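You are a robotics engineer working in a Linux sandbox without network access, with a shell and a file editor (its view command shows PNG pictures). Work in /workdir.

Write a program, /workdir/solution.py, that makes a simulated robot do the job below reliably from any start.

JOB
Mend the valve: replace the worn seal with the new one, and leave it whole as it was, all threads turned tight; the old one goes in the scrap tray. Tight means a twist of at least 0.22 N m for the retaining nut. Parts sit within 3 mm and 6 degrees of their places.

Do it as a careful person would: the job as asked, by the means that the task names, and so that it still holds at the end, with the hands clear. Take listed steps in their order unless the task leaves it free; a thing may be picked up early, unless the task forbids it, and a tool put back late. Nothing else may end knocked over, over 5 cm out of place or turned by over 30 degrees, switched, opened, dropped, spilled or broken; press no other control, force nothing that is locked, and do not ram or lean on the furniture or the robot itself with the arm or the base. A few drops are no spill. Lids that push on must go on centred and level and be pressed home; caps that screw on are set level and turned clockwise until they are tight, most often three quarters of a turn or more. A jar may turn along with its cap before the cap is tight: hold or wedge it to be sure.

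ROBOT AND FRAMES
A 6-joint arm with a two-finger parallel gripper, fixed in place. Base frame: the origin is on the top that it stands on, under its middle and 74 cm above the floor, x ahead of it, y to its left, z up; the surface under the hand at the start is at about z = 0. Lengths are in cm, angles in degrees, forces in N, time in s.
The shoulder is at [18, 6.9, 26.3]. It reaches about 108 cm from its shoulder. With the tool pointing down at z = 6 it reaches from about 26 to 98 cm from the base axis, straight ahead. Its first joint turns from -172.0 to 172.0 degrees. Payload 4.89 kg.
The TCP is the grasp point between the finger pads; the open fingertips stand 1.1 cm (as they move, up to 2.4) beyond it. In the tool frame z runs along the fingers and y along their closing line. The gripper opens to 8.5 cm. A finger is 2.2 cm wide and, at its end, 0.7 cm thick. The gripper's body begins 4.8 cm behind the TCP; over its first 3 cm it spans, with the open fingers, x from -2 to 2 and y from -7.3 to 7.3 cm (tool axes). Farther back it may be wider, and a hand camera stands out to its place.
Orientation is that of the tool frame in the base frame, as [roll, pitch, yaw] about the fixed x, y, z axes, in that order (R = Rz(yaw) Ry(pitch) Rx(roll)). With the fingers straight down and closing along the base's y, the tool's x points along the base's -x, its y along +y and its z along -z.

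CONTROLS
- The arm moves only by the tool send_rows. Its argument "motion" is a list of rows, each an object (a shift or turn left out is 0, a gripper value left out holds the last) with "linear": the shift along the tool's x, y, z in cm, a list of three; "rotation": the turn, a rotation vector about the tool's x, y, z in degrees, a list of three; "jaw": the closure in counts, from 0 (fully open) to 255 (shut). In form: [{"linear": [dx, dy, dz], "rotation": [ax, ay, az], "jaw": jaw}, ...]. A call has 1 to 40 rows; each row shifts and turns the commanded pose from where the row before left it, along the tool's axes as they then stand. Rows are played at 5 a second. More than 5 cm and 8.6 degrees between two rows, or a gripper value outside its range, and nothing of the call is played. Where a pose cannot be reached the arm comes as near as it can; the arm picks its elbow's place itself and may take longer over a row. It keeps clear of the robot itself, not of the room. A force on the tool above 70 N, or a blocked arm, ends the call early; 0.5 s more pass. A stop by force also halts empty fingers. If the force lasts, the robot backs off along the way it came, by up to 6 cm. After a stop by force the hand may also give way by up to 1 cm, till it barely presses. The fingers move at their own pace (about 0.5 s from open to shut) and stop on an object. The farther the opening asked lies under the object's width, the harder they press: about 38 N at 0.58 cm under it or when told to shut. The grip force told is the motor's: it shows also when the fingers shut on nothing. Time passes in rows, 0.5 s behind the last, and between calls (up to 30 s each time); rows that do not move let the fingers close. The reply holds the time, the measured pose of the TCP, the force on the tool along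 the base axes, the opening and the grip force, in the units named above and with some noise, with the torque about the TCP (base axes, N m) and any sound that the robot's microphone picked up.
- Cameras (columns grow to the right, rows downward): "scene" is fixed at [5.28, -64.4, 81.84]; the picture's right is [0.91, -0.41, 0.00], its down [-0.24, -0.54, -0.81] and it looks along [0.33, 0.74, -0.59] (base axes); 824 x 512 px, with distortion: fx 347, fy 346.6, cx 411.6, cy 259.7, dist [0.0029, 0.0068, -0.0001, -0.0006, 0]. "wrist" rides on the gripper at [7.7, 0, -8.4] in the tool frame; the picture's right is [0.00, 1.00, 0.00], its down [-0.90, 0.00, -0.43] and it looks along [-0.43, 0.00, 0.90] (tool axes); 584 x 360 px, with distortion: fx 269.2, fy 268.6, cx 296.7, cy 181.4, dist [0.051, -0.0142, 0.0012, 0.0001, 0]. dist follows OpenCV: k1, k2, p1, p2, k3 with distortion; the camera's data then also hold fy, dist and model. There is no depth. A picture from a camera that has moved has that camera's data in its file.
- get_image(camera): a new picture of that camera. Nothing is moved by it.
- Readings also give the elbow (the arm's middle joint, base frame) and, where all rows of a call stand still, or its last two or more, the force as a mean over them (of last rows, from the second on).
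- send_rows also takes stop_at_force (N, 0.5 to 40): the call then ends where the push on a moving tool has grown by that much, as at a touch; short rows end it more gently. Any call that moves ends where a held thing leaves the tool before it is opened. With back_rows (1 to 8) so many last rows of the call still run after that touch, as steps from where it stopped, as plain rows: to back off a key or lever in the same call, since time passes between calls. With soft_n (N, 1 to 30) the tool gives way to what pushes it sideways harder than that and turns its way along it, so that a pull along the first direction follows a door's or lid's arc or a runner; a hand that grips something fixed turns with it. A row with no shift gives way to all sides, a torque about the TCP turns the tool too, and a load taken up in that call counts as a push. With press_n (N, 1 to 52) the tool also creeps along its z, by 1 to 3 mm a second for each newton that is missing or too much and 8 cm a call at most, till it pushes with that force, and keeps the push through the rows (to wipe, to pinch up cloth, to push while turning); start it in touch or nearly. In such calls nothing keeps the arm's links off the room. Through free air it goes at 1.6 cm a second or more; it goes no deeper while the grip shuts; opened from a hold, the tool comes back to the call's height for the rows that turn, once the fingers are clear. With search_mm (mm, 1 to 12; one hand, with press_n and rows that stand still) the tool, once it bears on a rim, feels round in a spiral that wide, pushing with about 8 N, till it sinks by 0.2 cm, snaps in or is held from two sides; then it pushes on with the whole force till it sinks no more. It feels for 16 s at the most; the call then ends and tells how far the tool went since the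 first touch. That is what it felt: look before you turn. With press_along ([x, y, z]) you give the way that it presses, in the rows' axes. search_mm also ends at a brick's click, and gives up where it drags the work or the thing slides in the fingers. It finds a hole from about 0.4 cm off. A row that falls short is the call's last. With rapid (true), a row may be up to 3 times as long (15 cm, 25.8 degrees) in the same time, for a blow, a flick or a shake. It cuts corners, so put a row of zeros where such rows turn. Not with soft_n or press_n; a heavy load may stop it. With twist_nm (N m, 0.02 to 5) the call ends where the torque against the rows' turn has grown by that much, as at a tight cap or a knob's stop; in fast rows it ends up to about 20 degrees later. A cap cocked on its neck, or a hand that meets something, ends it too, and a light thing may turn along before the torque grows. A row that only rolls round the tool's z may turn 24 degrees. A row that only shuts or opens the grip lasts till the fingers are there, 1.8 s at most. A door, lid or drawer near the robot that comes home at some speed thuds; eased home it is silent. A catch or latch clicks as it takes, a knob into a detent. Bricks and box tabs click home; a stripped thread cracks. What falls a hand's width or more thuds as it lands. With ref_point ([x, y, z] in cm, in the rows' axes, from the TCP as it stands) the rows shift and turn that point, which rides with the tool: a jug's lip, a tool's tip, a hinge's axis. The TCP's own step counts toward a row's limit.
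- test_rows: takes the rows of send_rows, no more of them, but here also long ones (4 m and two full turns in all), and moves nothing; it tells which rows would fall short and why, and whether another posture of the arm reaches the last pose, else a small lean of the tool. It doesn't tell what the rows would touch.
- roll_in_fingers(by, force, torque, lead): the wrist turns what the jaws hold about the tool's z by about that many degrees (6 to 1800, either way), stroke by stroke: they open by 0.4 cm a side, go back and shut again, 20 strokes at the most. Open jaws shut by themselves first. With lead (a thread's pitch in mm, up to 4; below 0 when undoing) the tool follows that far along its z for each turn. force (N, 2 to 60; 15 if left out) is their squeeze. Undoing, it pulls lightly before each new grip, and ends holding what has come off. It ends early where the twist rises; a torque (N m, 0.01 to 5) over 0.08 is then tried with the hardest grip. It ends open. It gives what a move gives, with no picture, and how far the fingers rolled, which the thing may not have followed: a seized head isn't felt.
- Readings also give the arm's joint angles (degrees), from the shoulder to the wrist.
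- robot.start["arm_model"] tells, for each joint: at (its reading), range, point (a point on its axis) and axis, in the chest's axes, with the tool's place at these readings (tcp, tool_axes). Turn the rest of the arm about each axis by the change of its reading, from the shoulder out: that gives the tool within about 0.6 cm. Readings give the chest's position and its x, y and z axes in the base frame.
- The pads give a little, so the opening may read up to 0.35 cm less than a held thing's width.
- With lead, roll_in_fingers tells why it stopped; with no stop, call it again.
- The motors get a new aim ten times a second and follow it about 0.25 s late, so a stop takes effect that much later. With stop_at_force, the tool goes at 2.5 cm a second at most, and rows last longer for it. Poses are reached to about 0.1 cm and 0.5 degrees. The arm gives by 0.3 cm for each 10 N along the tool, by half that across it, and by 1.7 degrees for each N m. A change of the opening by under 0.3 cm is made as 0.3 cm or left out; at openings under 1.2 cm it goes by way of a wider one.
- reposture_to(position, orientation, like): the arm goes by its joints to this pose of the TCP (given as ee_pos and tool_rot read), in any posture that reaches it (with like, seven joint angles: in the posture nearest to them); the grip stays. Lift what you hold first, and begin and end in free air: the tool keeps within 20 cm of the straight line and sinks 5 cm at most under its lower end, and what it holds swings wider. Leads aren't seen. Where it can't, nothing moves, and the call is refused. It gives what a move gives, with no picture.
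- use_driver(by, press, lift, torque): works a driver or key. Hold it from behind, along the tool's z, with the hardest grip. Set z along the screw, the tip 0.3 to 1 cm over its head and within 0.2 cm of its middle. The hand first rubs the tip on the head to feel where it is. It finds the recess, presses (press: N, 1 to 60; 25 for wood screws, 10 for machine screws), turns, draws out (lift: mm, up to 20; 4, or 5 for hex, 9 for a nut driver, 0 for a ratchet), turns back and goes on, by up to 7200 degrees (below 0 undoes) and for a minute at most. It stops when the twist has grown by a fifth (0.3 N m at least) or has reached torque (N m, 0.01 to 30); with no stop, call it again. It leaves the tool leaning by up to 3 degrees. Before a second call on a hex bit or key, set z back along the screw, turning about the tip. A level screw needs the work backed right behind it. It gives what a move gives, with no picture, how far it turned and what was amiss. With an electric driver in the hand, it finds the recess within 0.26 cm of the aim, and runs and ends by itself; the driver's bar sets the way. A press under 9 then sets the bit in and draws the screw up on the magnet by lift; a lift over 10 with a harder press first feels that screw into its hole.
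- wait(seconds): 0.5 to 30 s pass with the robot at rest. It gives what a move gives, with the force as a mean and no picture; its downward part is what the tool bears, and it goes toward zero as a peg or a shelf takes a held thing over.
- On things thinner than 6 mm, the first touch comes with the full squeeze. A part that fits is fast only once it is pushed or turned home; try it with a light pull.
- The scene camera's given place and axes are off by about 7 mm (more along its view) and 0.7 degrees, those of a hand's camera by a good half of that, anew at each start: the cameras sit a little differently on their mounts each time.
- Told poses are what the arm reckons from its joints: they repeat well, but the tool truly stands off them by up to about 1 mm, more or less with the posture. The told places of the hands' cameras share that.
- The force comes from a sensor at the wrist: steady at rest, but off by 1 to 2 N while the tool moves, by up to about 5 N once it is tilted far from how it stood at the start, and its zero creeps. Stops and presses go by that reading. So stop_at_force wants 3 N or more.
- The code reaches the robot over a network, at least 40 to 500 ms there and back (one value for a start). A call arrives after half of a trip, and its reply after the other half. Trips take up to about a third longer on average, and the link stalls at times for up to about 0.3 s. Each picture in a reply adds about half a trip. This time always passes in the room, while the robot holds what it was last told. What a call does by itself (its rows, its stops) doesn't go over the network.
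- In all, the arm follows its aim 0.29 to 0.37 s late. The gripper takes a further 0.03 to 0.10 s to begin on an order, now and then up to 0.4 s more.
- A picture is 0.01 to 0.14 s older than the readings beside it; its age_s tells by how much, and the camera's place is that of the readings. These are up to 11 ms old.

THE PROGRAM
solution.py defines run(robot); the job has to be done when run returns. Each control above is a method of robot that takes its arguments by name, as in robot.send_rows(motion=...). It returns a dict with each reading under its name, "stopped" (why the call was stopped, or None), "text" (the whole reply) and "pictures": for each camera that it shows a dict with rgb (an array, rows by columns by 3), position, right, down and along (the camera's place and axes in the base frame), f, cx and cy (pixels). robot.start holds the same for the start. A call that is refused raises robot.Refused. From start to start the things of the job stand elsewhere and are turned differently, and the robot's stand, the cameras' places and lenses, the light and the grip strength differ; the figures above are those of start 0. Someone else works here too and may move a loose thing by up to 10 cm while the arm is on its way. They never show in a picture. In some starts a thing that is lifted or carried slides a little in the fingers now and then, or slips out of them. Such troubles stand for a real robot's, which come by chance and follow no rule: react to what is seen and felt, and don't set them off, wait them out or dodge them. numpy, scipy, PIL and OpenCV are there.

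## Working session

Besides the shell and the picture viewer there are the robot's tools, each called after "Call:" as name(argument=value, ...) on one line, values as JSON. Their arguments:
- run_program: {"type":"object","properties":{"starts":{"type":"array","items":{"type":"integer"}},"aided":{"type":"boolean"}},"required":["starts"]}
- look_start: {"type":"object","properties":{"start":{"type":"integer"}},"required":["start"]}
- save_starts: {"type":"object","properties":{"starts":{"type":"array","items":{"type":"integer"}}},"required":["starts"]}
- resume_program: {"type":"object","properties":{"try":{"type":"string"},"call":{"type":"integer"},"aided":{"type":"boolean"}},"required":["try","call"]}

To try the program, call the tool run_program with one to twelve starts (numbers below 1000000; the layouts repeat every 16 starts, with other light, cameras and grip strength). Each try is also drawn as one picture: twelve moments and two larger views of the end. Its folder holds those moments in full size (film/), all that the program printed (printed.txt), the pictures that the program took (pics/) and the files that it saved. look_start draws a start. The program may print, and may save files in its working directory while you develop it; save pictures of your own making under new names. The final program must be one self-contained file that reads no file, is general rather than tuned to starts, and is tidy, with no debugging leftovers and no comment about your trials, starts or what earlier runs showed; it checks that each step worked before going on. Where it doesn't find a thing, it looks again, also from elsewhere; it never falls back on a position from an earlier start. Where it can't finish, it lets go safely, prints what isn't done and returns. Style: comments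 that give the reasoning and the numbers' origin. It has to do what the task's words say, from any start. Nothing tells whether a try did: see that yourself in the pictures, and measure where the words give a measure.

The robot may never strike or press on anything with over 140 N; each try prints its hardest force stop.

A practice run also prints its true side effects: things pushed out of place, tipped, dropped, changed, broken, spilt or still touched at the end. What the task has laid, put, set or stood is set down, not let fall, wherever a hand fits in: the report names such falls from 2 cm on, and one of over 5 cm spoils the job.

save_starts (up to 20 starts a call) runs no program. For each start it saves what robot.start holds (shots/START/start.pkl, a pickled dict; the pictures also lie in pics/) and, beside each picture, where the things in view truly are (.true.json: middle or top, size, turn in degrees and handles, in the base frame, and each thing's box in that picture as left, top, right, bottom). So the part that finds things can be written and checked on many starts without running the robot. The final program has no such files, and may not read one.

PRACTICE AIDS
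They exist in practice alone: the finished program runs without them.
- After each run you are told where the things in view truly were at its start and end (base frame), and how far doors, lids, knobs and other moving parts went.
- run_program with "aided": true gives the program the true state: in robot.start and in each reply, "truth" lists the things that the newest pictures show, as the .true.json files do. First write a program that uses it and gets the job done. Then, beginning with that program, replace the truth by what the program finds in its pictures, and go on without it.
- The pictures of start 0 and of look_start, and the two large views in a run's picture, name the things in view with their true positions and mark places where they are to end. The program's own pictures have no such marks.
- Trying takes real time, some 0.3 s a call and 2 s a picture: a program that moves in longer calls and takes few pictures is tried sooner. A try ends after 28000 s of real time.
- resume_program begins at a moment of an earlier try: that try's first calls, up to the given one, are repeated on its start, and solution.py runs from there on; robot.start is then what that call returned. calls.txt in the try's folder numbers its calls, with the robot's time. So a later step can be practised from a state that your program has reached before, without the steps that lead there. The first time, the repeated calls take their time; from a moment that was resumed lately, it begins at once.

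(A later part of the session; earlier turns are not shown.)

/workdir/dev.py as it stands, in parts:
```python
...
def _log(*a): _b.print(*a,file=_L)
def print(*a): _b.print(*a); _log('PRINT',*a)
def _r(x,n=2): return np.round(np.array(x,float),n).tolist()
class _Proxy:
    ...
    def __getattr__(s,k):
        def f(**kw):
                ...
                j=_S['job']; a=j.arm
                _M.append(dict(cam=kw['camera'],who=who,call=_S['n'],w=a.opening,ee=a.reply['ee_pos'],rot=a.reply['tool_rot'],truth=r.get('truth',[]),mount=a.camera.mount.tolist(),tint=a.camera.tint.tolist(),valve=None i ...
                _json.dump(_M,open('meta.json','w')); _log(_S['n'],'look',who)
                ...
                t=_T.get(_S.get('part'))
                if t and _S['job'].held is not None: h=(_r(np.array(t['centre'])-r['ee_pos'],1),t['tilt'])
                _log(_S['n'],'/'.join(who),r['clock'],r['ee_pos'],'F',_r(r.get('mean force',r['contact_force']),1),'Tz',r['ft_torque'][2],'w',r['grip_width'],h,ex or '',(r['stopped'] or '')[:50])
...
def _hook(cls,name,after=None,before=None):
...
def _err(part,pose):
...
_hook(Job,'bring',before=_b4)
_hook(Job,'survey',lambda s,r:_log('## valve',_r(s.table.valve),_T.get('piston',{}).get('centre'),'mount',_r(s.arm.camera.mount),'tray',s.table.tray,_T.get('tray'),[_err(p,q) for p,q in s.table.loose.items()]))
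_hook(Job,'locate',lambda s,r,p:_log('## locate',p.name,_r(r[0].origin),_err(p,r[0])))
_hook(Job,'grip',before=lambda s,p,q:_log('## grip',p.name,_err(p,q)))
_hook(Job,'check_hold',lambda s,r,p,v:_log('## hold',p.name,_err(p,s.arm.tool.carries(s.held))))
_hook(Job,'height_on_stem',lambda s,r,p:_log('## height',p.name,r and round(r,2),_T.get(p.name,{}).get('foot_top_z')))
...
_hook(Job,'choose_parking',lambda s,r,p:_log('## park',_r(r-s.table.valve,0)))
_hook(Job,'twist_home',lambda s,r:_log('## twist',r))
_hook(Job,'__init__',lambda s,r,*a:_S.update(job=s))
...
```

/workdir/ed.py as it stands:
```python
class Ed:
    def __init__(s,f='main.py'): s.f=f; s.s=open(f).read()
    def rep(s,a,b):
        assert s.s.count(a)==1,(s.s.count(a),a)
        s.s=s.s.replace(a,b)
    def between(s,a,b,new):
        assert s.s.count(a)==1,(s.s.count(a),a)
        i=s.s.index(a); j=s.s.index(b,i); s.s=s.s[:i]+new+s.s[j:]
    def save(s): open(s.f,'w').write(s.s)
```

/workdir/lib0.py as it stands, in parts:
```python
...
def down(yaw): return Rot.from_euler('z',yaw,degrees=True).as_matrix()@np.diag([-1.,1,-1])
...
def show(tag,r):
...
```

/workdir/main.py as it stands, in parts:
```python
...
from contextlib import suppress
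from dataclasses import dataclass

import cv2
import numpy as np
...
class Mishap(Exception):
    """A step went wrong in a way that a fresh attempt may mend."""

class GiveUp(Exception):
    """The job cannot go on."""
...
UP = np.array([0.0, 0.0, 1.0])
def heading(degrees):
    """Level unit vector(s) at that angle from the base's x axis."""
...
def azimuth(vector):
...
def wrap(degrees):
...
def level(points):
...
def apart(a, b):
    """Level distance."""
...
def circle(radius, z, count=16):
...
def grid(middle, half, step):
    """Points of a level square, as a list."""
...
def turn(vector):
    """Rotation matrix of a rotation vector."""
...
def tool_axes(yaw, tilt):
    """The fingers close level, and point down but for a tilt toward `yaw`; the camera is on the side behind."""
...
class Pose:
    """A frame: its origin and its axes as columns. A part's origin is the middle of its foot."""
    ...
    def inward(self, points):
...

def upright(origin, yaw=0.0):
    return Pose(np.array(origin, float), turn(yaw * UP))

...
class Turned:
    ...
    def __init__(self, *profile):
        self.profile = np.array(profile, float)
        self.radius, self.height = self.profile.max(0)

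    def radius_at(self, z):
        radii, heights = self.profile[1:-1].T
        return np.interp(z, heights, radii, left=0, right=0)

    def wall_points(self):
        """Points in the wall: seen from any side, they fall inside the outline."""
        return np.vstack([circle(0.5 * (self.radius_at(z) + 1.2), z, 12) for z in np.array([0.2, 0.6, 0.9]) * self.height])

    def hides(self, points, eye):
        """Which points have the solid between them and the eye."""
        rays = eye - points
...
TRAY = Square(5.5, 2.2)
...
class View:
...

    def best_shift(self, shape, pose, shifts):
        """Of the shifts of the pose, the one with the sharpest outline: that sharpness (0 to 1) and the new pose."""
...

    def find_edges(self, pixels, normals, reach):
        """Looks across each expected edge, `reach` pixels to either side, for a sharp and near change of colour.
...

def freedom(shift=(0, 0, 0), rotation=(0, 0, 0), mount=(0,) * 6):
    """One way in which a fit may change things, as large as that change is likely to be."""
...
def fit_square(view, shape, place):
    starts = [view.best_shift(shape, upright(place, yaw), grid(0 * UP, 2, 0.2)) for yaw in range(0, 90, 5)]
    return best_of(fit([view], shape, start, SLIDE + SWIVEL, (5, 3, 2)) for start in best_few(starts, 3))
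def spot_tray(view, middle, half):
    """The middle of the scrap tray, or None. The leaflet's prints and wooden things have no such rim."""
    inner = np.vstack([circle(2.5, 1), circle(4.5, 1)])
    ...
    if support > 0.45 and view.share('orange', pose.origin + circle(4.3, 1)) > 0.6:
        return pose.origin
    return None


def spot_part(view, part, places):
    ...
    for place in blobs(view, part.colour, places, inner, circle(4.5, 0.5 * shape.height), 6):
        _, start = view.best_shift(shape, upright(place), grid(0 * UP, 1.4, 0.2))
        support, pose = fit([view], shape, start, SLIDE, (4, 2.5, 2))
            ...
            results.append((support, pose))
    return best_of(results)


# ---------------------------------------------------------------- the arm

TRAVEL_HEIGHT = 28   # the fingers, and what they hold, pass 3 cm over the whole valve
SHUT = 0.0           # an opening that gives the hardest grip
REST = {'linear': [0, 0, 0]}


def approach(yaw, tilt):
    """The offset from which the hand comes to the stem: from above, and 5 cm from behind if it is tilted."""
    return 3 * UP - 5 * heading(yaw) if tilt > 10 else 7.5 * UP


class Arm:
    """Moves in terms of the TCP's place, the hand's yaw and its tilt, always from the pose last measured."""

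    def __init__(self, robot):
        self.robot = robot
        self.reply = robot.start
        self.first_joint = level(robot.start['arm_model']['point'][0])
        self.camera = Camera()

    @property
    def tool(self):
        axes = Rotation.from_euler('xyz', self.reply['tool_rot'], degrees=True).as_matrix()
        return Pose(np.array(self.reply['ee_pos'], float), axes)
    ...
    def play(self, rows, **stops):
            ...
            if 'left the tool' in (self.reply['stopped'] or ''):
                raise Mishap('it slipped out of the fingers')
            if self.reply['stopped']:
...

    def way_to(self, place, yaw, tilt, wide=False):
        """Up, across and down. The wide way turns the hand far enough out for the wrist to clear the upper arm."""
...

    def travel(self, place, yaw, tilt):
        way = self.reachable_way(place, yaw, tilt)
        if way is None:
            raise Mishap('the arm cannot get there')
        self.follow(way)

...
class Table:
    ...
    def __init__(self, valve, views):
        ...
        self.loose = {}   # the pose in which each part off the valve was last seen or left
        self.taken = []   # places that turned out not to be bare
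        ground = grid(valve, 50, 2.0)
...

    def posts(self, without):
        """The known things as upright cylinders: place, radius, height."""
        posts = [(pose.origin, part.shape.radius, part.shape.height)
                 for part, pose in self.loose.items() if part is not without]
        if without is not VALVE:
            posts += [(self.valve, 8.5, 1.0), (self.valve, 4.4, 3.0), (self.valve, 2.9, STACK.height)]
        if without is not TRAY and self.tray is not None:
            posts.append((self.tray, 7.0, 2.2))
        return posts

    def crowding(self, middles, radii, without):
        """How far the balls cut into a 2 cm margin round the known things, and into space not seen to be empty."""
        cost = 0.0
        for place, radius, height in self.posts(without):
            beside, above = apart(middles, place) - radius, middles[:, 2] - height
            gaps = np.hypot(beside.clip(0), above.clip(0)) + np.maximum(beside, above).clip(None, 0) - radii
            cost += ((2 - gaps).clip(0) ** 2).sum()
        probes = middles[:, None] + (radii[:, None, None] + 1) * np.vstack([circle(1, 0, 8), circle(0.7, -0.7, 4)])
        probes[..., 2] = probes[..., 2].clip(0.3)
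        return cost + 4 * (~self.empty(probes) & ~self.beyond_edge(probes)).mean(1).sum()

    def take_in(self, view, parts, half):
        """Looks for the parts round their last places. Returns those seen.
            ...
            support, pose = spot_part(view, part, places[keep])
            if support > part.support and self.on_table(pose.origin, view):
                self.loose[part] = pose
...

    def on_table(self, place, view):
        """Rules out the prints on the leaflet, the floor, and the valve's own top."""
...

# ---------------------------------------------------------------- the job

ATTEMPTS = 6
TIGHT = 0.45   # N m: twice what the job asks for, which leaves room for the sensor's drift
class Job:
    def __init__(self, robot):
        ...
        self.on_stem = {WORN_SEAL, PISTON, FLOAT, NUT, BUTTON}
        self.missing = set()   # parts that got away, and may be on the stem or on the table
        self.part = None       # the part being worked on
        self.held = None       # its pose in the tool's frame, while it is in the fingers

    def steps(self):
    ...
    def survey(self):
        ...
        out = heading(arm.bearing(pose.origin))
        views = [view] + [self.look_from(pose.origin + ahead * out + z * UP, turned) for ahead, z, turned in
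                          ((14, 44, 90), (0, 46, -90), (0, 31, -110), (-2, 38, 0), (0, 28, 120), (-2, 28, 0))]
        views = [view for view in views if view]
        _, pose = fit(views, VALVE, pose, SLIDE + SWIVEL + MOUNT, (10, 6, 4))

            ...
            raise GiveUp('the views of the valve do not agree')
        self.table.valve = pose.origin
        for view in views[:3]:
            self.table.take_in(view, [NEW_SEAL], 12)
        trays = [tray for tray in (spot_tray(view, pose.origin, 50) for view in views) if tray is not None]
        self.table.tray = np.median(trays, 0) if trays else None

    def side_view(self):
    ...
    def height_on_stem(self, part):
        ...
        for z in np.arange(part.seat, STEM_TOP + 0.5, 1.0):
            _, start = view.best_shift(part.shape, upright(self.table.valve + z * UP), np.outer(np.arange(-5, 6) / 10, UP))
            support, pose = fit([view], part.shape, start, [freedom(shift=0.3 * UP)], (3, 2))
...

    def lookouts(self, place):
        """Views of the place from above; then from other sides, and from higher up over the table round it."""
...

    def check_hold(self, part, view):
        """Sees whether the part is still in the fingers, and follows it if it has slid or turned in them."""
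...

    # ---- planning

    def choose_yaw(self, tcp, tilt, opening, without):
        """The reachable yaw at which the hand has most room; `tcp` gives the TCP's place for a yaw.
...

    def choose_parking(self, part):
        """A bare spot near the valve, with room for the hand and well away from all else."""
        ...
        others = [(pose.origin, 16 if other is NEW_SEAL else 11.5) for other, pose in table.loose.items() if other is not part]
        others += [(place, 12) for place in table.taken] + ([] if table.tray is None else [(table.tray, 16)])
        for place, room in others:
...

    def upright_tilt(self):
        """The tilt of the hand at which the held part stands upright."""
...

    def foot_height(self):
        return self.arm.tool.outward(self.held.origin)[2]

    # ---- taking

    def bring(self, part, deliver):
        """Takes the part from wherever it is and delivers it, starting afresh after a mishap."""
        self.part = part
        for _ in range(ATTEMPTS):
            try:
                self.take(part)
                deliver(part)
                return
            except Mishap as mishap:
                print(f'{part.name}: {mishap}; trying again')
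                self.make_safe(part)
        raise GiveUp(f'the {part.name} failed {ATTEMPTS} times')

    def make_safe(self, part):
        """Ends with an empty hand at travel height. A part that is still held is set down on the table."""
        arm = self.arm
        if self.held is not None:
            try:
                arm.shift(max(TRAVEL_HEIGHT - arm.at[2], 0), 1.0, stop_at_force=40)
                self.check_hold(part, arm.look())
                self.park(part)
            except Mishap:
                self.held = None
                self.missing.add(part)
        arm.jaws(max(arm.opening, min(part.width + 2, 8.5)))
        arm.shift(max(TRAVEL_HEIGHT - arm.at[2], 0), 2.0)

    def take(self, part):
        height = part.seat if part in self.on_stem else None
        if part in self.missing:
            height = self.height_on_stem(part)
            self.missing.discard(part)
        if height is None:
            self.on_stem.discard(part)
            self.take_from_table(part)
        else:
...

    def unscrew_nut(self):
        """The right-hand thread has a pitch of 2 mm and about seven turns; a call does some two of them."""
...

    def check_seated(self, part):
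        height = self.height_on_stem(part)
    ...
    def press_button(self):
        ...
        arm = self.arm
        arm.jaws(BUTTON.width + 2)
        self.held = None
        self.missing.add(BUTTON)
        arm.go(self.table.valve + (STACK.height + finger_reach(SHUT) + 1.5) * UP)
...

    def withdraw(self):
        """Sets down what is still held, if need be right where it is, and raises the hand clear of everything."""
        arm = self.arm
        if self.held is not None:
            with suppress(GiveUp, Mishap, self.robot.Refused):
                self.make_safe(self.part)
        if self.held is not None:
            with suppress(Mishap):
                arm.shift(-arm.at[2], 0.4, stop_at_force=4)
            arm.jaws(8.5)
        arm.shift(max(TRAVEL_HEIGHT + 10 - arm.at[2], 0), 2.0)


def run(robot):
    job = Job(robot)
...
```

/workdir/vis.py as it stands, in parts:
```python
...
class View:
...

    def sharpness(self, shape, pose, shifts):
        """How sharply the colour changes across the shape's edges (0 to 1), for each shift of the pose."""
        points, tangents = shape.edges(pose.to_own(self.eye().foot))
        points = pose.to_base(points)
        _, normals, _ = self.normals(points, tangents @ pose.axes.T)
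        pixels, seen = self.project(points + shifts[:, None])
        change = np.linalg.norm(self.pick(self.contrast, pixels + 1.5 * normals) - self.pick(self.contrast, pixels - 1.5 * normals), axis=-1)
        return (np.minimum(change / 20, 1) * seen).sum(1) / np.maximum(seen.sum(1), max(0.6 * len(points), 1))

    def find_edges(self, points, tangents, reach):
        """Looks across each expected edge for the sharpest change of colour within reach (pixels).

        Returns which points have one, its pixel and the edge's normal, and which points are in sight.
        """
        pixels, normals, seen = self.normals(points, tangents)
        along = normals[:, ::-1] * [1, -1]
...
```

```bash
cd /workdir && cp main.py main_v2.py && cat > e1.py <<'EOF'
from ed import Ed
e=Ed()
e.rep('''class GiveUp(Exception):''','''class Lost(Mishap):
    """The part has got away."""


class GiveUp(Exception):''')
e.rep('''def upright(origin, yaw=0.0):
''','''def leaning(lean, toward):
    """The rotation that leans the vertical over toward a heading."""
    return turn(lean * heading(toward + 90))


def upright(origin, yaw=0.0):
''')
e.rep('''        self.radius, self.height = self.profile.max(0)

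''','''        self.radius, self.height = self.profile.max(0)
        self.middle = self.height / 2 * UP

    def lift(self, lean):
        """The height of its middle over the ground that it rests on at that lean."""
        a = np.radians(lean)
        return ((self.profile - self.middle[1:]) @ [abs(np.sin(a)), -np.cos(a)]).max()

    def posed(self, middle, axes):
        return Pose(middle - axes @ self.middle, axes)

''')
e.between('    def best_shift(self, shape, pose, shifts):','    def find_edges(','''    def sharpness(self, shape, pose, shifts):
        """How sharp the outline is in the picture (0 to 1), for each shift of the pose."""
        points, _, normals, _ = self.outline(shape, pose)
        pixels, seen = self.project(pose.outward(points) + shifts[:, None])
        change = self.pick(self.contrast, pixels + 1.5 * normals) - self.pick(self.contrast, pixels - 1.5 * normals)
        sharp = np.minimum(np.linalg.norm(change, axis=-1) / 20, 1) * seen
        return sharp.sum(1) / np.maximum(seen.sum(1), 0.6 * len(points))

    def news(self, earlier, points):
        """Which points show something that is not table and that an earlier view from the same place did not show."""
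        now, before = (view.pick(view.contrast, view.project(points)[0]) for view in (self, earlier))
        table, seen = self.shows('table', points)
        return seen & ~table & (np.linalg.norm(now - before, axis=-1) > 10), seen

''')
e.rep('''def freedom(shift=''','''def best_shift(views, shape, pose, shifts):
    """Of the shifts of the pose, the one with the sharpest outline: that sharpness and the new pose."""
    sharp = np.mean([view.sharpness(shape, pose, shifts) for view in views], 0)
    return sharp.max(), Pose(pose.origin + shifts[sharp.argmax()], pose.axes)


def freedom(shift=''')
e.rep("view.best_shift(shape, upright(place, yaw),","best_shift([view], shape, upright(place, yaw),")
e.rep("view.best_shift(shape, upright(place),","best_shift([view], shape, upright(place),")
e.rep("view.best_shift(part.shape, upright(self.table.valve + z * UP), np.outer(np.arange(-5, 6) / 10, UP))","best_shift([view], part.shape, upright(self.table.valve + z * UP), np.outer(np.arange(-5, 6) / 10, UP))")
e.rep('''    """The middle of the scrap tray, or None.''','''    """The pose of the scrap tray, or None.''')
e.rep('''> 0.6:
        return pose.origin
    return None''','''> 0.6:
        return pose
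    return None''')
e.rep('''    return best_of(results)


# ---------------------------------------------------------------- the arm
''','''    return best_of(results)


def fit_fallen(views, part, place):
    """The support and pose of the part near the place: on its foot, side or top, or leaning on something."""
    shape, results = part.shape, []
    shifts = np.vstack([grid(0 * UP, 2, 0.2) + ground * UP for ground in (0, 0.6)])   # the table; the plate or tray
    for lean in (0, 20, 45, 90, 135, 160, 180):
        starts = [best_shift(views, shape, shape.posed(place + shape.lift(lean) * UP, leaning(lean, toward)), shifts)
                  for toward in (range(0, 360, 15) if lean % 180 else [0])]
        for start in best_few(starts, 3):
            tumble = [freedom(shift=0.5 * UP)] + [freedom(rotation=10 * axis) for axis in start.axes.T[:2]]
            support, pose = fit(views, shape, start, SLIDE + tumble, (6, 4, 3, 2, 2), shape.height / 2)
            if np.mean([view.share(part.colour, pose.outward(shape.wall_points())) for view in views]) > 0.5:
                results.append((support, pose))
    return best_of(results)


# ---------------------------------------------------------------- the arm
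''')
e.rep('''    return 3 * UP - 5 * heading(yaw) if tilt > 10 else 7.5 * UP
''','''    return 3 * UP - 5 * np.sign(tilt) * heading(yaw) if abs(tilt) > 10 else 7.5 * UP


@dataclass
class Hold:
    """A part in the fingers."""
    part: Part
    pose: Pose          # in the tool's frame
    width: float        # of the part between the fingers
    lean: float = 0.0   # toward the hand's yaw, at which it is to be set down

    @property
    def tilt(self):
        """The tilt of the hand that gives the part that lean."""
        x, _, z = self.pose.axes[:, 2]
        return wrap(np.degrees(np.arctan2(-x, -z)) - self.lean)

    def tcp(self, place, yaw):
        """The TCP's place when the part rests on that place."""
        shape = self.part.shape
        return place + shape.lift(self.lean) * UP - tool_axes(yaw, self.tilt) @ self.pose.outward(shape.middle)


def rightings(part, pose):
    """The ways to take a fallen part so that it can be set down nearer to upright: (cost, TCP, yaw, tilt, hold).

    The fingers close square to its axis, and it turns about their closing line as the hand's tilt changes. Over the
    table that tilt ranges from -65 degrees to 47, where the camera is lowest, so a part on its top needs two goes.
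    """
    # The leans to set it down at, with their costs. By their shapes, the rigid parts rock upright from 49 degrees
    # or less and a seal from 79; on its edge it does not stay. The worn seal may lie either way up.
    goals = {WORN_SEAL: {0: 0, 180: 0}, NEW_SEAL: {0: 0, 70: 6, 180: 14}}.get(part, {0: 0, 15: 1, 30: 2, 90: 6, 180: 14})
    shape, axis = part.shape, pose.axes[:, 2]
    middle = pose.outward(shape.middle)
    yaws = [yaw for yaw in azimuth(axis) + np.arange(0, 360, 15) if abs(axis @ heading(yaw + 90)) < 0.2]
    for yaw, tilt in product(yaws, (-45, -30, 0, 30, 45)):
        lean = np.degrees(np.arctan2(axis @ heading(yaw), axis[2]))
        within = [(cost, side * goal) for goal, cost in goals.items() for side in (1, -1)
                  if -66 < wrap(tilt + lean - side * goal) < 47]
        if not within:
            continue
        cost, goal = min(within)
        by_hub = shape is SEAL and goal == 0
        width = 2 * shape.radius if shape is SEAL and not by_hub else part.width
        # The pads' last 2 cm take it at its middle, or as much higher as keeps their corners off the ground, both
        # now and when it is set down, and off a seal's flange.
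        offset = np.zeros(3)
        for resting, room in ((lean, 0.25), (goal, 0.6 if by_hub else 0.25)):
            up, a = leaning(lean - resting, yaw) @ UP, np.radians(tilt + lean - resting)
            offset += up * max(0, np.cos(a) + 1.1 * abs(np.sin(a)) + room - shape.lift(resting) - offset @ up)
        axes = tool_axes(yaw, tilt)
        tool = Pose(middle + offset - (finger_reach(width) - 1) * axes[:, 2], axes)
        yield cost, tool.origin, yaw, tilt, Hold(part, tool.sees(shape.posed(middle, leaning(lean, yaw))), width, goal)
''')
e.rep("from dataclasses import dataclass\n","from dataclasses import dataclass\nfrom itertools import product\n")
e.rep('''        self.camera = Camera()

    @property
    def tool(self):''','''        self.camera = Camera()
        self.obstacle = self.first_joint   # the valve, once it is found

    @property
    def tool(self):''')
e.rep("raise Mishap('it slipped out of the fingers')","raise Lost('it slipped out of the fingers')")
e.between('    def way_to(self, place','    def travel(','''    def way_to(self, place, yaw, tilt, nearest, wide):
        """Up, across and down.

        Near the base the raised arm would meet the robot's body; there it rises outward, to the `nearest` radius.
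        The wide way turns the hand far enough out for the wrist to clear the upper arm.
        """
        def over(point):
            outward = self.polar(max(self.radius(point), nearest), self.bearing(point), 0)
            return (outward if apart(outward, self.obstacle) > 16 else level(point)) + max(point[2], TRAVEL_HEIGHT) * UP

        way = [(over(self.at), self.yaw, self.tilt), (over(place), yaw, tilt), (place, yaw, tilt)]
        if wide:
            far = self.polar(60, self.bearing(place), TRAVEL_HEIGHT + 8)
            way[1:1] = [(far, self.yaw + self.bearing(place) - self.bearing(self.at), self.tilt), (far, yaw, tilt)]
        return way

    def reachable_way(self, place, yaw, tilt, onward=()):
        """A way to the place from whose end the `onward` places are in reach as well, or None."""
        radii = (0, 44) if min(self.radius(self.at), self.radius(place)) < 44 else (0,)
        ways = (self.way_to(place, yaw, tilt, nearest, wide) for nearest in radii for wide in (False, True))
        return next((way for way in ways if self.can_reach(way + [(point, yaw, tilt) for point in onward])), None)

''')
e.rep("raise Mishap('the arm cannot get there')\n        self.follow(way)","raise OutOfReach('the arm cannot get there')\n        self.follow(way)")
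e.rep('''class GiveUp(Exception):''','''class OutOfReach(Mishap):
    """The arm has no way to the place."""


class GiveUp(Exception):''')
# table
e.between('    def posts(self, without):','    def take_in(','''    def posts(self, without):
        """The known things as upright cylinders: places, radius, height."""
        posts = [([pose.origin], part.shape.radius, part.shape.height)
                 for part, pose in self.loose.items() if part is not without]
        if without is not VALVE:
            posts += [([self.valve], 8.5, 1.0), ([self.valve], 4.4, 3.0), ([self.valve], 2.9, STACK.height)]
        if self.tray is not None:
            posts.append((self.tray.outward(TRAY.points), 0.5, 2.2))
        return posts

    def crowding(self, middles, radii, without):
        """How far the balls cut into a 2 cm margin round the known things, and into space not seen to be empty."""
        cost = 0.0
        for places, radius, height in self.posts(without):
            beside, above = apart(middles[:, None], np.array(places)).min(1) - radius, middles[:, 2] - height
            gaps = np.hypot(beside.clip(0), above.clip(0)) + np.maximum(beside, above).clip(None, 0) - radii
            cost += ((2 - gaps).clip(0) ** 2).sum()
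        probes = middles[:, None] + (radii[:, None, None] + 1) * np.vstack([circle(1, 0, 8), circle(0.7, -0.7, 4)])
        probes[..., 2] = probes[..., 2].clip(0.3)
        return cost + 4 * (~self.empty(probes) & ~self.beyond_edge(probes)).mean(1).sum()

''')
e.between('    def on_table(self, place, view):','# ---------------------------------------------------------------- the job','''    def on_table(self, part, place, view):
        """Rules out the prints on the leaflet, the floor, and the valve's own top.

        All but the new seal were on the valve at first, so they can only stand where the table was bare.
        """
        if STACK.hides((place + UP - self.valve)[None], view.eye().origin - self.valve)[0]:
            return False
        return self.empty(place + circle(4.5 if part is NEW_SEAL else 2, 0)).mean() > (0.35 if part is NEW_SEAL else 0.9)

    def newcomers(self, pairs, part):
        """Places where something lies that earlier views did not show, other than the known parts."""
        places = grid(self.valve, 56, 0.7)
        places = places[apart(places, self.valve) > 4.5]
        for other, pose in self.loose.items():
            places = places if other is part else places[apart(places, pose.origin) > other.shape.radius + 1.5]
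        body = places[:, None] + np.vstack([circle(1.4, 1.2, 6), circle(2.1, 1.0, 8)])
        new, seen = np.sum([view.news(earlier, body) for view, earlier in pairs], (0, 3))
        # What only one view shows may be anywhere along its line of sight.
        return [place for _, place in peaks(places, new / np.maximum(seen, 1.5 * body.shape[1]), 6, 0.35, 4)]


''')
e.rep("self.on_table(pose.origin, view)","self.on_table(part, pose.origin, view)")
e.save()
EOF
python3 e1.py; grep -n "self.held\|table.tray\|self.part\b\|tcp_for\|upright_tilt" main.py | wc -l
```

```text
42
```

```bash
cd /workdir && cat > e2.py <<'EOF'
from ed import Ed
e=Ed()
e.rep("ATTEMPTS = 6","ATTEMPTS = 8")
e.rep('''        self.missing = set()   # parts that got away, and may be on the stem or on the table
        self.part = None       # the part being worked on
        self.held = None       # its pose in the tool's frame, while it is in the fingers
''','''        self.missing = set()   # parts that may be on the stem or off it, and lie in any way
        self.hold = None
        self.first_views = []  # with the places and turns of the hand that they were taken from
''')
e.rep('''        views = [view] + [self.look_from(pose.origin + ahead * out + z * UP, turned) for ahead, z, turned in
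                          ((14, 44, 90), (0, 46, -90), (0, 31, -110), (-2, 38, 0), (0, 28, 120), (-2, 28, 0))]
        views = [view for view in views if view]
''','''        self.first_views = [(view, arm.at, 0)]
        for ahead, z, turned in ((14, 44, 90), (0, 46, -90), (0, 31, -110), (-2, 38, 0), (0, 28, 120), (-2, 28, 0)):
            view = self.look_from(pose.origin + ahead * out + z * UP, turned)
            self.first_views += [(view, arm.at, turned)] if view else []
        views = [view for view, _, _ in self.first_views]
''')
e.rep("        self.table.valve = pose.origin\n","        self.table.valve = arm.obstacle = pose.origin\n")
e.rep('''        trays = [tray for tray in (spot_tray(view, pose.origin, 50) for view in views) if tray is not None]
        self.table.tray = np.median(trays, 0) if trays else None
''','''        trays = [tray for tray in (spot_tray(view, pose.origin, 50) for view in views) if tray]
        self.table.tray = min(trays, key=lambda tray: sum(apart(tray.origin, other.origin) for other in trays), default=None)
''')
e.between('    def lookouts(self, place):','    def check_hold(','''    def look_at(self, place, z, turned):
        """A view of the place from about that height, or None."""
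        arm = self.arm
        # The camera looks ahead: its picture's middle is a fifth of the height before the TCP.
        over = place - 0.2 * z * heading(arm.bearing(place) + turned)
        # Near the base the raised arm would meet the robot's body; the wide lens sees it from farther out too.
        views = (self.look_from(arm.polar(np.clip(arm.radius(over), nearest, 85), arm.bearing(over), z), turned)
                 for nearest in (36, 44, 52))
        return next(filter(None, views), None)

    def lookouts(self, place):
        """Views of the place from above; then from other sides, and from higher up over the table round it."""
        valve = self.table.valve
        sights = [(place, 30, 60), (place, 30, -60), (place, 44, 0)]
        sights += [(valve + 25 * heading(self.arm.bearing(valve) + side), 44, 0) for side in (0, -60, -120, 60, 120)]
        return filter(None, (self.look_at(*sight) for sight in sights))

    def locate(self, part):
        """The part's pose off the valve and a view that shows it. Anything loose may have been moved."""
        table = self.table
        self.arm.jaws(8.5)
        if part not in self.missing:
            views = self.lookouts(table.loose[part].origin if part in table.loose else table.valve)
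            for count, view in enumerate(views):
                parts = {part, *table.loose} - ({WORN_SEAL} - {part})
                if part in table.take_in(view, parts, 14 if count < 2 else 45):
                    return table.loose[part], view
        for place in self.suspects(part):
            views = filter(None, (self.look_at(level(place), TRAVEL_HEIGHT, turned) for turned in (-110, 0, 110)))
            views = [view for view in views if not table.behind_valve(place, view)]
            support, pose = fit_fallen(views, part, level(place)) if len(views) > 1 else (0, None)
            if support > part.support - 0.1:
                table.loose[part] = pose
                return pose, views[-1]
        raise GiveUp(f'the {part.name} is nowhere to be seen')

    def suspects(self, part):
        """Where a fallen part may lie: where it was left, or where the table has changed since the first views."""
        table = self.table
        if part in table.loose:
            yield table.loose.pop(part).origin
        # It may still have been rolling the first time.
        for _ in range(2):
            pairs = [(self.look_from(place, turned), earlier) for earlier, place, turned in self.first_views]
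            pairs = [pair for pair in pairs if pair[0]]
            for view, _ in pairs[:3]:
                table.take_in(view, table.loose.keys() - {WORN_SEAL}, 4)
            yield from table.newcomers(pairs)

''')
e.rep('''    def newcomers(self, pairs, part):''','''    def newcomers(self, pairs):''')
e.rep('''        places = places[apart(places, self.valve) > 4.5]
        for other, pose in self.loose.items():
            places = places if other is part else places[apart(places, pose.origin) > other.shape.radius + 1.5]
''','''        for known in [self.valve] + [pose.origin for pose in self.loose.values()]:
            places = places[apart(places, known) > 4.4]
''')
e.rep('''    def on_table(self, part, place, view):''','''    def behind_valve(self, place, view):
        return STACK.hides((place + UP - self.valve)[None], view.eye().origin - self.valve)[0]

    def on_table(self, part, place, view):''')
e.rep('''        if STACK.hides((place + UP - self.valve)[None], view.eye().origin - self.valve)[0]:
            return False
        return self.empty(place + circle(4.5 if part is NEW_SEAL else 2, 0)).mean() > (0.35 if part is NEW_SEAL else 0.9)
''','''        radius, share = (4.5, 0.35) if part is NEW_SEAL else (2, 0.9)
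        return not self.behind_valve(place, view) and self.empty(place + circle(radius, 0)).mean() > share
''')
e.between('    def check_hold(','    # ---- planning','''    def check_hold(self, view):
        """Sees whether the part is still in the fingers, and follows it if it has slid or turned in them."""
        arm, hold = self.arm, self.hold
        part, shape = hold.part, hold.part.shape
        if arm.opening < 1.2:
            raise Lost('the fingers are empty')
        if part is WORN_SEAL:
            return
        tool = arm.tool
        across, closing, along = tool.axes.T
        start = tool.carries(hold.pose)
        # Rubber gives along the closing line.
        squash = np.eye(3) - np.outer(closing, closing) * (1 - min(arm.opening / hold.width + 0.02, 1))

        def in_fingers(pose, shift, angle, reaches):
            freedoms = [freedom(shift=shift * across), freedom(shift=shift * along), freedom(shift=0.08 * closing),
                        freedom(rotation=angle * closing), freedom(rotation=np.cross(closing, UP))]
            support, pose = fit([view], shape, Pose(pose.origin, squash @ pose.axes), freedoms, reaches, shape.height / 2)
            return support, Pose(pose.origin, np.linalg.inv(squash) @ pose.axes)

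        def coloured(pose):
            return part.colour == 'plain' or view.share(part.colour, pose.outward(shape.wall_points())) > 0.4

        unmoved, _ = in_fingers(start, 0.12, 1, (4, 3, 2.5))
        if unmoved > 0.5 and coloured(start):
            return
        shifts = grid(0 * UP, 1.5, 0.1)[:, :2] @ np.array([across, along])
        starts = []
        for angle in range(-30, 31, 5):
            axes = turn(angle * closing) @ start.axes
            sharpness, slid = best_shift([view], shape, shape.posed(start.outward(shape.middle), squash @ axes), shifts)
            starts.append((sharpness, Pose(slid.origin, axes)))
        results = [in_fingers(pose, 0.4, 5, (5, 3, 2.5)) for pose in [start] + best_few(starts, 4)]
        support, pose = best_of(result for result in results if coloured(result[1]))
        if pose is None:
            raise Lost('the fingers are empty')
        # A ring's rims are easily taken for one another, so only a much better match counts as a slide.
        if support > max(1.5 * unmoved, 0.5):
            hold.pose = tool.sees(pose)

''')
e.between('    def choose_yaw(','    def choose_parking(','''    def hand_cost(self, place, yaw, tilt, opening, without):
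        """How little room the hand has. Tilted, it is best turned 65 degrees aside, which clears the robot."""
        best = 65 if tilt > 10 else -115 if tilt < -10 else 0
        awkward = ((wrap(yaw - self.arm.bearing(place)) - best) / 70) ** 2
        return awkward + self.table.crowding(*self.arm.balls(place, yaw, tilt, opening), without)

    def can_work_at(self, place, yaw, tilt):
        """Whether the hand gets there from behind, and straight up from there: off the stem, or over anything loose."""
        top = TRAVEL_HEIGHT if apart(place, self.table.valve) < 3 else place[2] + 9
        return self.arm.reachable_way(place + approach(yaw, tilt), yaw, tilt, [place, level(place) + top * UP]) is not None

    def choose_yaw(self, tcp, tilt, opening, without):
        """The reachable yaw at which the hand has most room; `tcp` gives the TCP's place for a yaw."""
        yaws = self.arm.bearing(tcp(0)) + np.arange(-135, 136, 10)
        for yaw in sorted(yaws, key=lambda yaw: self.hand_cost(tcp(yaw), yaw, tilt, opening, without)):
            if self.can_work_at(tcp(yaw), yaw, tilt):
                return yaw
        raise OutOfReach('the arm cannot get there')

    def choose_righting(self, part, pose):
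        """The TCP, yaw, tilt and hold of the best reachable way to take a fallen part."""
        options = []
        for cost, place, yaw, tilt, hold in rightings(part, pose):
            turned = wrap(yaw - self.arm.bearing(place))
            if abs(turned) < 150:
                # Among things that are all as near, the hand has most room when it is least tilted.
                cost += self.hand_cost(place, yaw, tilt, hold.width + 1.4, part) + abs(tilt) / 45
                options.append((cost, (place, self.arm.bearing(place) + turned, tilt, hold)))
        for option in best_few(options, 60):
            if self.can_work_at(*option[:3]):
                return option
        raise OutOfReach('the arm cannot get there')

''')
e.rep("([] if table.tray is None else [(table.tray, 16)])","([(table.tray.origin, 16)] if table.tray else [])")
e.between('    def upright_tilt(self):','    def unscrew_nut(','''    def foot_height(self):
        return self.arm.tool.outward(self.hold.pose.origin)[2]

    # ---- taking

    def bring(self, part, deliver):
        """Takes the part from wherever it is and delivers it, starting afresh after a mishap."""
        for attempt in range(ATTEMPTS):
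            try:
                if attempt:
                    self.clear_hand()
                self.take(part)
                deliver(part)
                return
            except Mishap as mishap:
                print(f'{part.name}: {mishap}; trying again')
                if isinstance(mishap, Lost):
                    self.hold = None
                    self.table.loose.pop(part, None)
                # After two failures nothing is taken for granted about where and how it lies.
                if isinstance(mishap, Lost) or attempt:
                    self.missing.add(part)
        raise GiveUp(f'the {part.name} failed {ATTEMPTS} times')

    def clear_hand(self):
        """Raises the hand to travel height, and sets down on the table what it still holds."""
        arm = self.arm
        if not self.hold:
            arm.jaws(min(arm.opening + 1.5, 8.5))
        arm.shift(max(TRAVEL_HEIGHT - arm.at[2], 0), 1.0, stop_at_force=40)
        if self.hold:
            self.check_hold(arm.look())
            self.park(self.hold.part)

    def take(self, part):
        height = part.seat if part in self.on_stem else None
        if part in self.missing:
            height = self.height_on_stem(part)
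        if height is None:
            self.on_stem.discard(part)
            self.take_from_table(part)
        else:
            self.take_from_stem(part, height)
        self.missing.discard(part)

    def grip(self, hold, firmly):
        """Shuts the fingers on a part. A light grip squeezes a seal by 0.5 cm, which leaves its bore open."""
        arm = self.arm
        arm.jaws(SHUT if firmly else hold.width - 0.5)
        # The pads give by up to 0.35 cm; a seal off the stem is squashed to 2.2 cm.
        if not (2.0 if hold.part.shape is SEAL else hold.width - 0.45) < arm.opening < hold.width + 0.45:
            raise Mishap('the fingers did not find it')
        # The fingers centre it on their closing line.
        hold.pose.origin[1] -= hold.pose.outward(hold.part.shape.middle)[1]
        self.hold = hold

    def take_from_stem(self, part, height):
        arm, foot = self.arm, self.table.valve + height * UP
        opening = part.width + 2
        yaw = self.choose_yaw(lambda yaw: part.grasp(foot, yaw), part.tilt, opening, VALVE)
        grasp = part.grasp(foot, yaw)
        arm.travel(grasp + approach(yaw, part.tilt), yaw, part.tilt)
        arm.jaws(opening)
        self.missing.add(part)
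        arm.go(grasp, 1.0, stop_at_force=8)
        self.grip(Hold(part, arm.tool.sees(upright(foot)), part.width), part is not NEW_SEAL or height < THREAD_TOP - 1.5)
        if part is NUT:
            self.unscrew_nut(height)
        # The button pops off and a seal drags along the whole stem; the others come freely.
        if arm.shift(STEM_TOP + 1 - self.foot_height(), 0.5, stop_at_force=40 if part.shape is SEAL or part is BUTTON else 15):
            self.hold = None
            raise Mishap('it sticks on the stem')
        self.on_stem.discard(part)
        self.check_hold(arm.look())

''')
e.between('    def unscrew_nut(','    def check_seated(','''    def unscrew_nut(self, height):
        """The right-hand thread has a pitch of 2 mm and about seven turns; a call does some two of them."""
        arm, hold, force = self.arm, self.hold, 30
        self.hold = None
        if height > NUT.seat + 0.8:
            # On the very start of the thread it binds against undoing, until it has been run on a little.
            arm.roll(by=180, force=20, lead=2)
        for _ in range(8):
            ending = arm.roll(by=-1800, force=force, lead=-2)
            if 'come off' in ending:
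                self.hold = Hold(NUT, Pose(hold.pose.origin * UP, hold.pose.axes), NUT.width)
                return
            if ending:
                force = 60
        raise Mishap('it does not come off its thread')

    def take_from_table(self, part):
        """Takes the part from off the valve. One that does not stand on the bare table is first stood up there."""
        for _ in range(5):
            pose, view = self.locate(part)
            if pose.axes[2, 2] > np.cos(np.radians(8)) and pose.origin[2] < 0.25:
                self.take_standing(part, upright(level(pose.origin)), view)
                return
            self.take_fallen(part, pose)
            if part is WORN_SEAL:
                return
            self.park(part)
        raise Mishap('it does not stay upright')

    def take_standing(self, part, pose, view):
        arm, opening = self.arm, part.width + 2
        yaw = self.choose_yaw(lambda yaw: part.grasp(pose.origin, yaw), part.tilt, opening, part)
        # A second look from 7 cm over the grasp shows whether it is still there.
        arm.travel(part.grasp(pose.origin, yaw) + 7 * UP - (3 * heading(yaw) if part.tilt else 0), yaw, part.tilt)
        close = arm.look()
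        support, seen = fit([close], part.shape, pose, SLIDE, (8, 5, 3, 2))
        if support < part.support - 0.15 or apart(seen.origin, pose.origin) > 0.8:
            raise Mishap('it is no longer where it was seen')
        _, pose = fit([view, close], part.shape, seen, SLIDE, (3, 2))
        self.table.loose[part] = pose
        arm.jaws(opening)
        arm.go(part.grasp(pose.origin, yaw), 1.0, stop_at_force=6)
        self.grip(Hold(part, arm.tool.sees(pose), part.width), part is not NEW_SEAL)
        if part is NEW_SEAL:
            # So light a grip tells nothing by its width.
            self.check_hold(arm.look())

    def take_fallen(self, part, pose):
        arm = self.arm
        self.missing.add(part)
        grasp, yaw, tilt, hold = self.choose_righting(part, pose)
        arm.travel(grasp + approach(yaw, tilt) + 3 * UP, yaw, tilt)
        arm.jaws(hold.width + 1.4)
        arm.go(grasp, 0.6, stop_at_force=6)
        self.grip(hold, part.shape is not SEAL)
        # It may lie against the valve, under the float's brim.
        arm.go(grasp + 3 * UP + heading(azimuth(grasp - self.table.valve)), 0.6, stop_at_force=15)
        self.check_hold(arm.look())

    # ---- delivering

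    def hover(self, place):
        """Carries the held part to 9 cm over the place, higher than anything loose, and looks."""
        hold = self.hold
        yaw = self.choose_yaw(lambda yaw: hold.tcp(place, yaw), hold.tilt, hold.width + 1.4, hold.part)
        self.arm.travel(hold.tcp(place + 9 * UP, yaw), yaw, hold.tilt)
        view = self.arm.look()
        self.check_hold(view)
        return view

    def set_down(self, place):
        """Lowers the held part until the force tells that it rests, and only then lets go."""
        arm, hold = self.arm, self.hold
        end = hold.tcp(place, arm.yaw)
        arm.follow([(end + 2.5 * UP, arm.yaw, hold.tilt)], 1.0, stop_at_force=8)
        if not arm.shift(-3.3, 0.25, stop_at_force=4) or arm.at[2] > end[2] + 1.5:
            raise Mishap('it did not come to rest on the table')
        arm.jaws(hold.width + 1.4)
        self.hold = None
        self.table.loose[hold.part] = upright(place)
        if hold.lean:
            self.missing.add(hold.part)
        arm.shift(8, 2.0)

    def park(self, part):
        table = self.table
        for _ in range(6):
            place = self.choose_parking(part)
            table.taken.append(place)
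            try:
                view = self.hover(place)
            except OutOfReach:
                continue
            held = self.arm.tool.carries(self.hold.pose)
            spot = place + np.vstack([circle(1.5, 0), circle(3.5, 0)])
            spot = spot[~part.shape.hides(held.inward(spot), held.inward(view.eye().origin))]
            # The arm's shadow may be tinted, so the spot is compared with the table right round it as well.
            if max(view.share('table', spot), view.share('table', spot, view.tint_at(place + circle(6, 0)))) > 0.7:
                self.set_down(place)
                table.taken.pop()
                return
            table.take_in(view, table.loose.keys() - {part, WORN_SEAL}, 14)
        raise GiveUp(f'there is no room for the {part.name}')

    def locate_tray(self):
        table = self.table
        for view in self.lookouts(table.tray.origin if table.tray else table.valve):
            tray = spot_tray(view, table.valve, 55)
            if tray:
                table.tray = tray
                return view
        raise GiveUp('the scrap tray is nowhere to be seen')

    def scrap(self, part):
        table = self.table
        for _ in range(4):
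            tray = table.tray and spot_tray(self.hover(table.tray.origin + TRAY_FLOOR * UP), table.tray.origin, 12)
            if tray and apart(tray.origin, table.tray.origin) < 1.5:
                table.tray = tray
                break
            self.locate_tray()
        else:
            raise Mishap('the scrap tray is not where it was seen')
        self.set_down(tray.origin + TRAY_FLOOR * UP)
        del table.loose[part]
        view = self.locate_tray()
        if view.share('black', grid(table.tray.origin, 4, 0.4) + UP) < 0.1:
            raise Lost('it is not in the tray')

    def put_on(self, part):
        arm, hold, valve = self.arm, self.hold, self.table.valve
        yaw = self.choose_yaw(lambda yaw: part.grasp(valve + part.seat * UP, yaw), part.tilt, part.width + 2, VALVE)
        arm.travel(hold.tcp(valve + (STEM_TOP + 2) * UP, yaw), yaw, part.tilt)
        self.check_hold(arm.look())
        # A part that leans, or has slid toward the palm, would jam or bring the gripper's body against the stem.
        back = (valve - hold.tcp(valve, yaw)) @ heading(yaw)
        if abs(hold.tilt - part.tilt) > 4 or abs(back - part.back) > 0.6:
            raise Mishap('it has slid in the fingers')
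        arm.follow([(hold.tcp(valve + (STEM_TOP + 0.8) * UP, yaw), yaw, hold.tilt)], 0.5, stop_at_force=6)
        {NEW_SEAL: self.slide_on_seal, NUT: self.start_nut, BUTTON: self.snap_on_button}.get(part, self.slide_on)(part)
        arm.jaws(part.width + 2)
        self.hold = None
        self.table.loose.pop(part, None)
        self.missing.add(part)
        arm.go(arm.at + approach(yaw, part.tilt), 1.5)
        if part is not NUT:
            self.check_seated(part)

''')
e.rep('''        arm.jaws(BUTTON.width + 2)
        self.held = None
''','''        arm.jaws(BUTTON.width + 2)
        self.hold = None
''')
e.between('    def withdraw(self):','def run(robot)','''    def withdraw(self):
        """Sets down what is still held, if need be right where it is, and raises the hand clear of everything."""
        arm = self.arm
        if self.hold:
            with suppress(GiveUp, Mishap, self.robot.Refused):
                self.clear_hand()
        if self.hold:
            with suppress(Mishap):
                arm.shift(-arm.at[2], 0.4, stop_at_force=4)
            arm.jaws(8.5)
        arm.shift(max(TRAVEL_HEIGHT + 10 - arm.at[2], 0), 2.0)


''')
e.rep("self.taken = []   # places that turned out not to be bare","self.taken = []   # places that turned out to be no good for parking")
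e.save()

d=Ed('dev.py')
d.rep("part=_S.get('part'),held=None if j.held is None else [j.held.origin.tolist(),j.held.axes.tolist()]","part=_S.get('part'),held=None if j.hold is None else [j.hold.pose.origin.tolist(),j.hold.pose.axes.tolist()],loose={p.name:q.origin.tolist() for p,q in j.table.loose.items()} if j.table else None")
d.rep("_S['job'].held is not None","_S['job'].hold is not None")
d.rep("s.table.tray,_T.get('tray')","s.table.tray and _r(s.table.tray.origin),_T.get('tray')")
d.rep("_hook(Job,'grip',before=lambda s,p,q:_log('## grip',p.name,_err(p,q)))","_hook(Job,'grip',before=lambda s,h,f:_log('## grip',h.part.name,_err(h.part,s.arm.tool.carries(h.pose))))")
d.rep("lambda s,r,p,v:_log('## hold',p.name,_err(p,s.arm.tool.carries(s.held)))","lambda s,r,v:_log('## hold',s.hold.part.name,_err(s.hold.part,s.arm.tool.carries(s.hold.pose)))")
d.rep("_hook(Job,'twist_home'","""_hook(Job,'choose_righting',lambda s,r,p,q:_log('## righting',_r(r[0]),'turned',round(r[1]-s.arm.bearing(r[0])),'tilt',r[2],'->',round(r[3].tilt),'goal',r[3].lean,'cost',round(s.hand_cost(*r[:3],r[3].width+1.4,p),1)))
_hook(Table,'newcomers',lambda s,r,p:_log('## newcomers',_r(r,0),_T.get(_S.get('part'),{}).get('centre')))
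_ff=fit_fallen
def fit_fallen(v,p,q):
    r=_ff(v,p,q); _log('## fallen',p.name,len(v),_r(q,0),round(r[0],2),r[1] and _err(p,r[1])); return r
_hook(Job,'twist_home'""")
d.save()
EOF
python3 e2.py; sh mk.sh; grep -n "held\b" main.py | head -20; wc -l main.py
```

```text
1208:        """Carries the held part to 9 cm over the place, higher than anything loose, and looks."""
1217:        """Lowers the held part until the force tells that it rests, and only then lets go."""
1239:            held = self.arm.tool.carries(self.hold.pose)
1241:            spot = spot[~part.shape.hides(held.inward(spot), held.inward(view.eye().origin))]
1302:        """Lowers the held part until its foot is at that height or the force has grown. Returns where the foot is."""
1406:        """Sets down what is still held, if need be right where it is, and raises the hand clear of everything."""
1429 main.py
```

```bash
cd /workdir && cat > drop.py <<'EOF'


# ================= forced drops (development only)
def _drop(job,part,rng):
    arm,table=job.arm,job.table
    job.bring(part,lambda p:None)
    for _ in range(30):
        u=rng.random()
        if u<0.2: place=table.valve+rng.uniform(6.5,10)*heading(rng.uniform(0,360)); z=28
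        elif u<(0.8 if part is WORN_SEAL else 0.3): place=table.tray.origin+rng.uniform(0,6)*heading(rng.uniform(0,360)); z=rng.uniform(11,16)
        else:
            place=table.valve+rng.uniform(15,24)*heading(rng.uniform(0,360)); z=rng.uniform(12,26)
            if not table.empty(place+np.vstack([circle(5,0),circle(11,0)])).all() or arm.radius(place)<40: continue
        if any(apart(place,q.origin)<7 for p,q in table.loose.items() if p is not part): continue
        tilt=job.hold.tilt+rng.choice([-1,1])*rng.uniform(30,110)
        if not -65<tilt<(45 if z<20 else 65): continue
        if u<0.2: z=33
        try:
            yaw=job.choose_yaw(lambda y:place+z*UP,tilt,8,part)
            arm.travel(place+z*UP,yaw,tilt)
        except OutOfReach: continue
        break
    _log('@@@@ DROP',part.name,_r(place-table.valve,0),round(z),round(tilt-job.hold.tilt))
    arm.robot.send_rows(motion=[{'jaw':0},REST,REST]); arm.play([REST]*3)
    job.hold=None; table.loose.pop(part,None); job.missing.add(part)
    arm.shift(max(TRAVEL_HEIGHT-arm.at[2],0),2.0)
    job.bring(part,lambda p:_log('@@@@ GOT',p.name,_T.get(p.name,{}).get('tilt')) or (job.scrap if p is WORN_SEAL else job.park)(p))
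    if part is WORN_SEAL: job.missing.add(part)
def _run(robot):
    job=Job(robot); job.survey(); rng=np.random.default_rng(int(abs(job.table.valve[0]*1000+robot.start['pictures']['wrist']['f']*1e4)))
    for part in PLAN:
        try: _drop(job,part,rng)
        except GiveUp as g:
            print('GIVEUP',part.name,g); job.withdraw(); job.hold=None
            if part in job.on_stem: break
    job.withdraw()
PLAN=[BUTTON,NUT,FLOAT,PISTON,WORN_SEAL,NEW_SEAL]
EOF
cat main.py dev.py drop.py > solution.py
```

```text
(no output)
```

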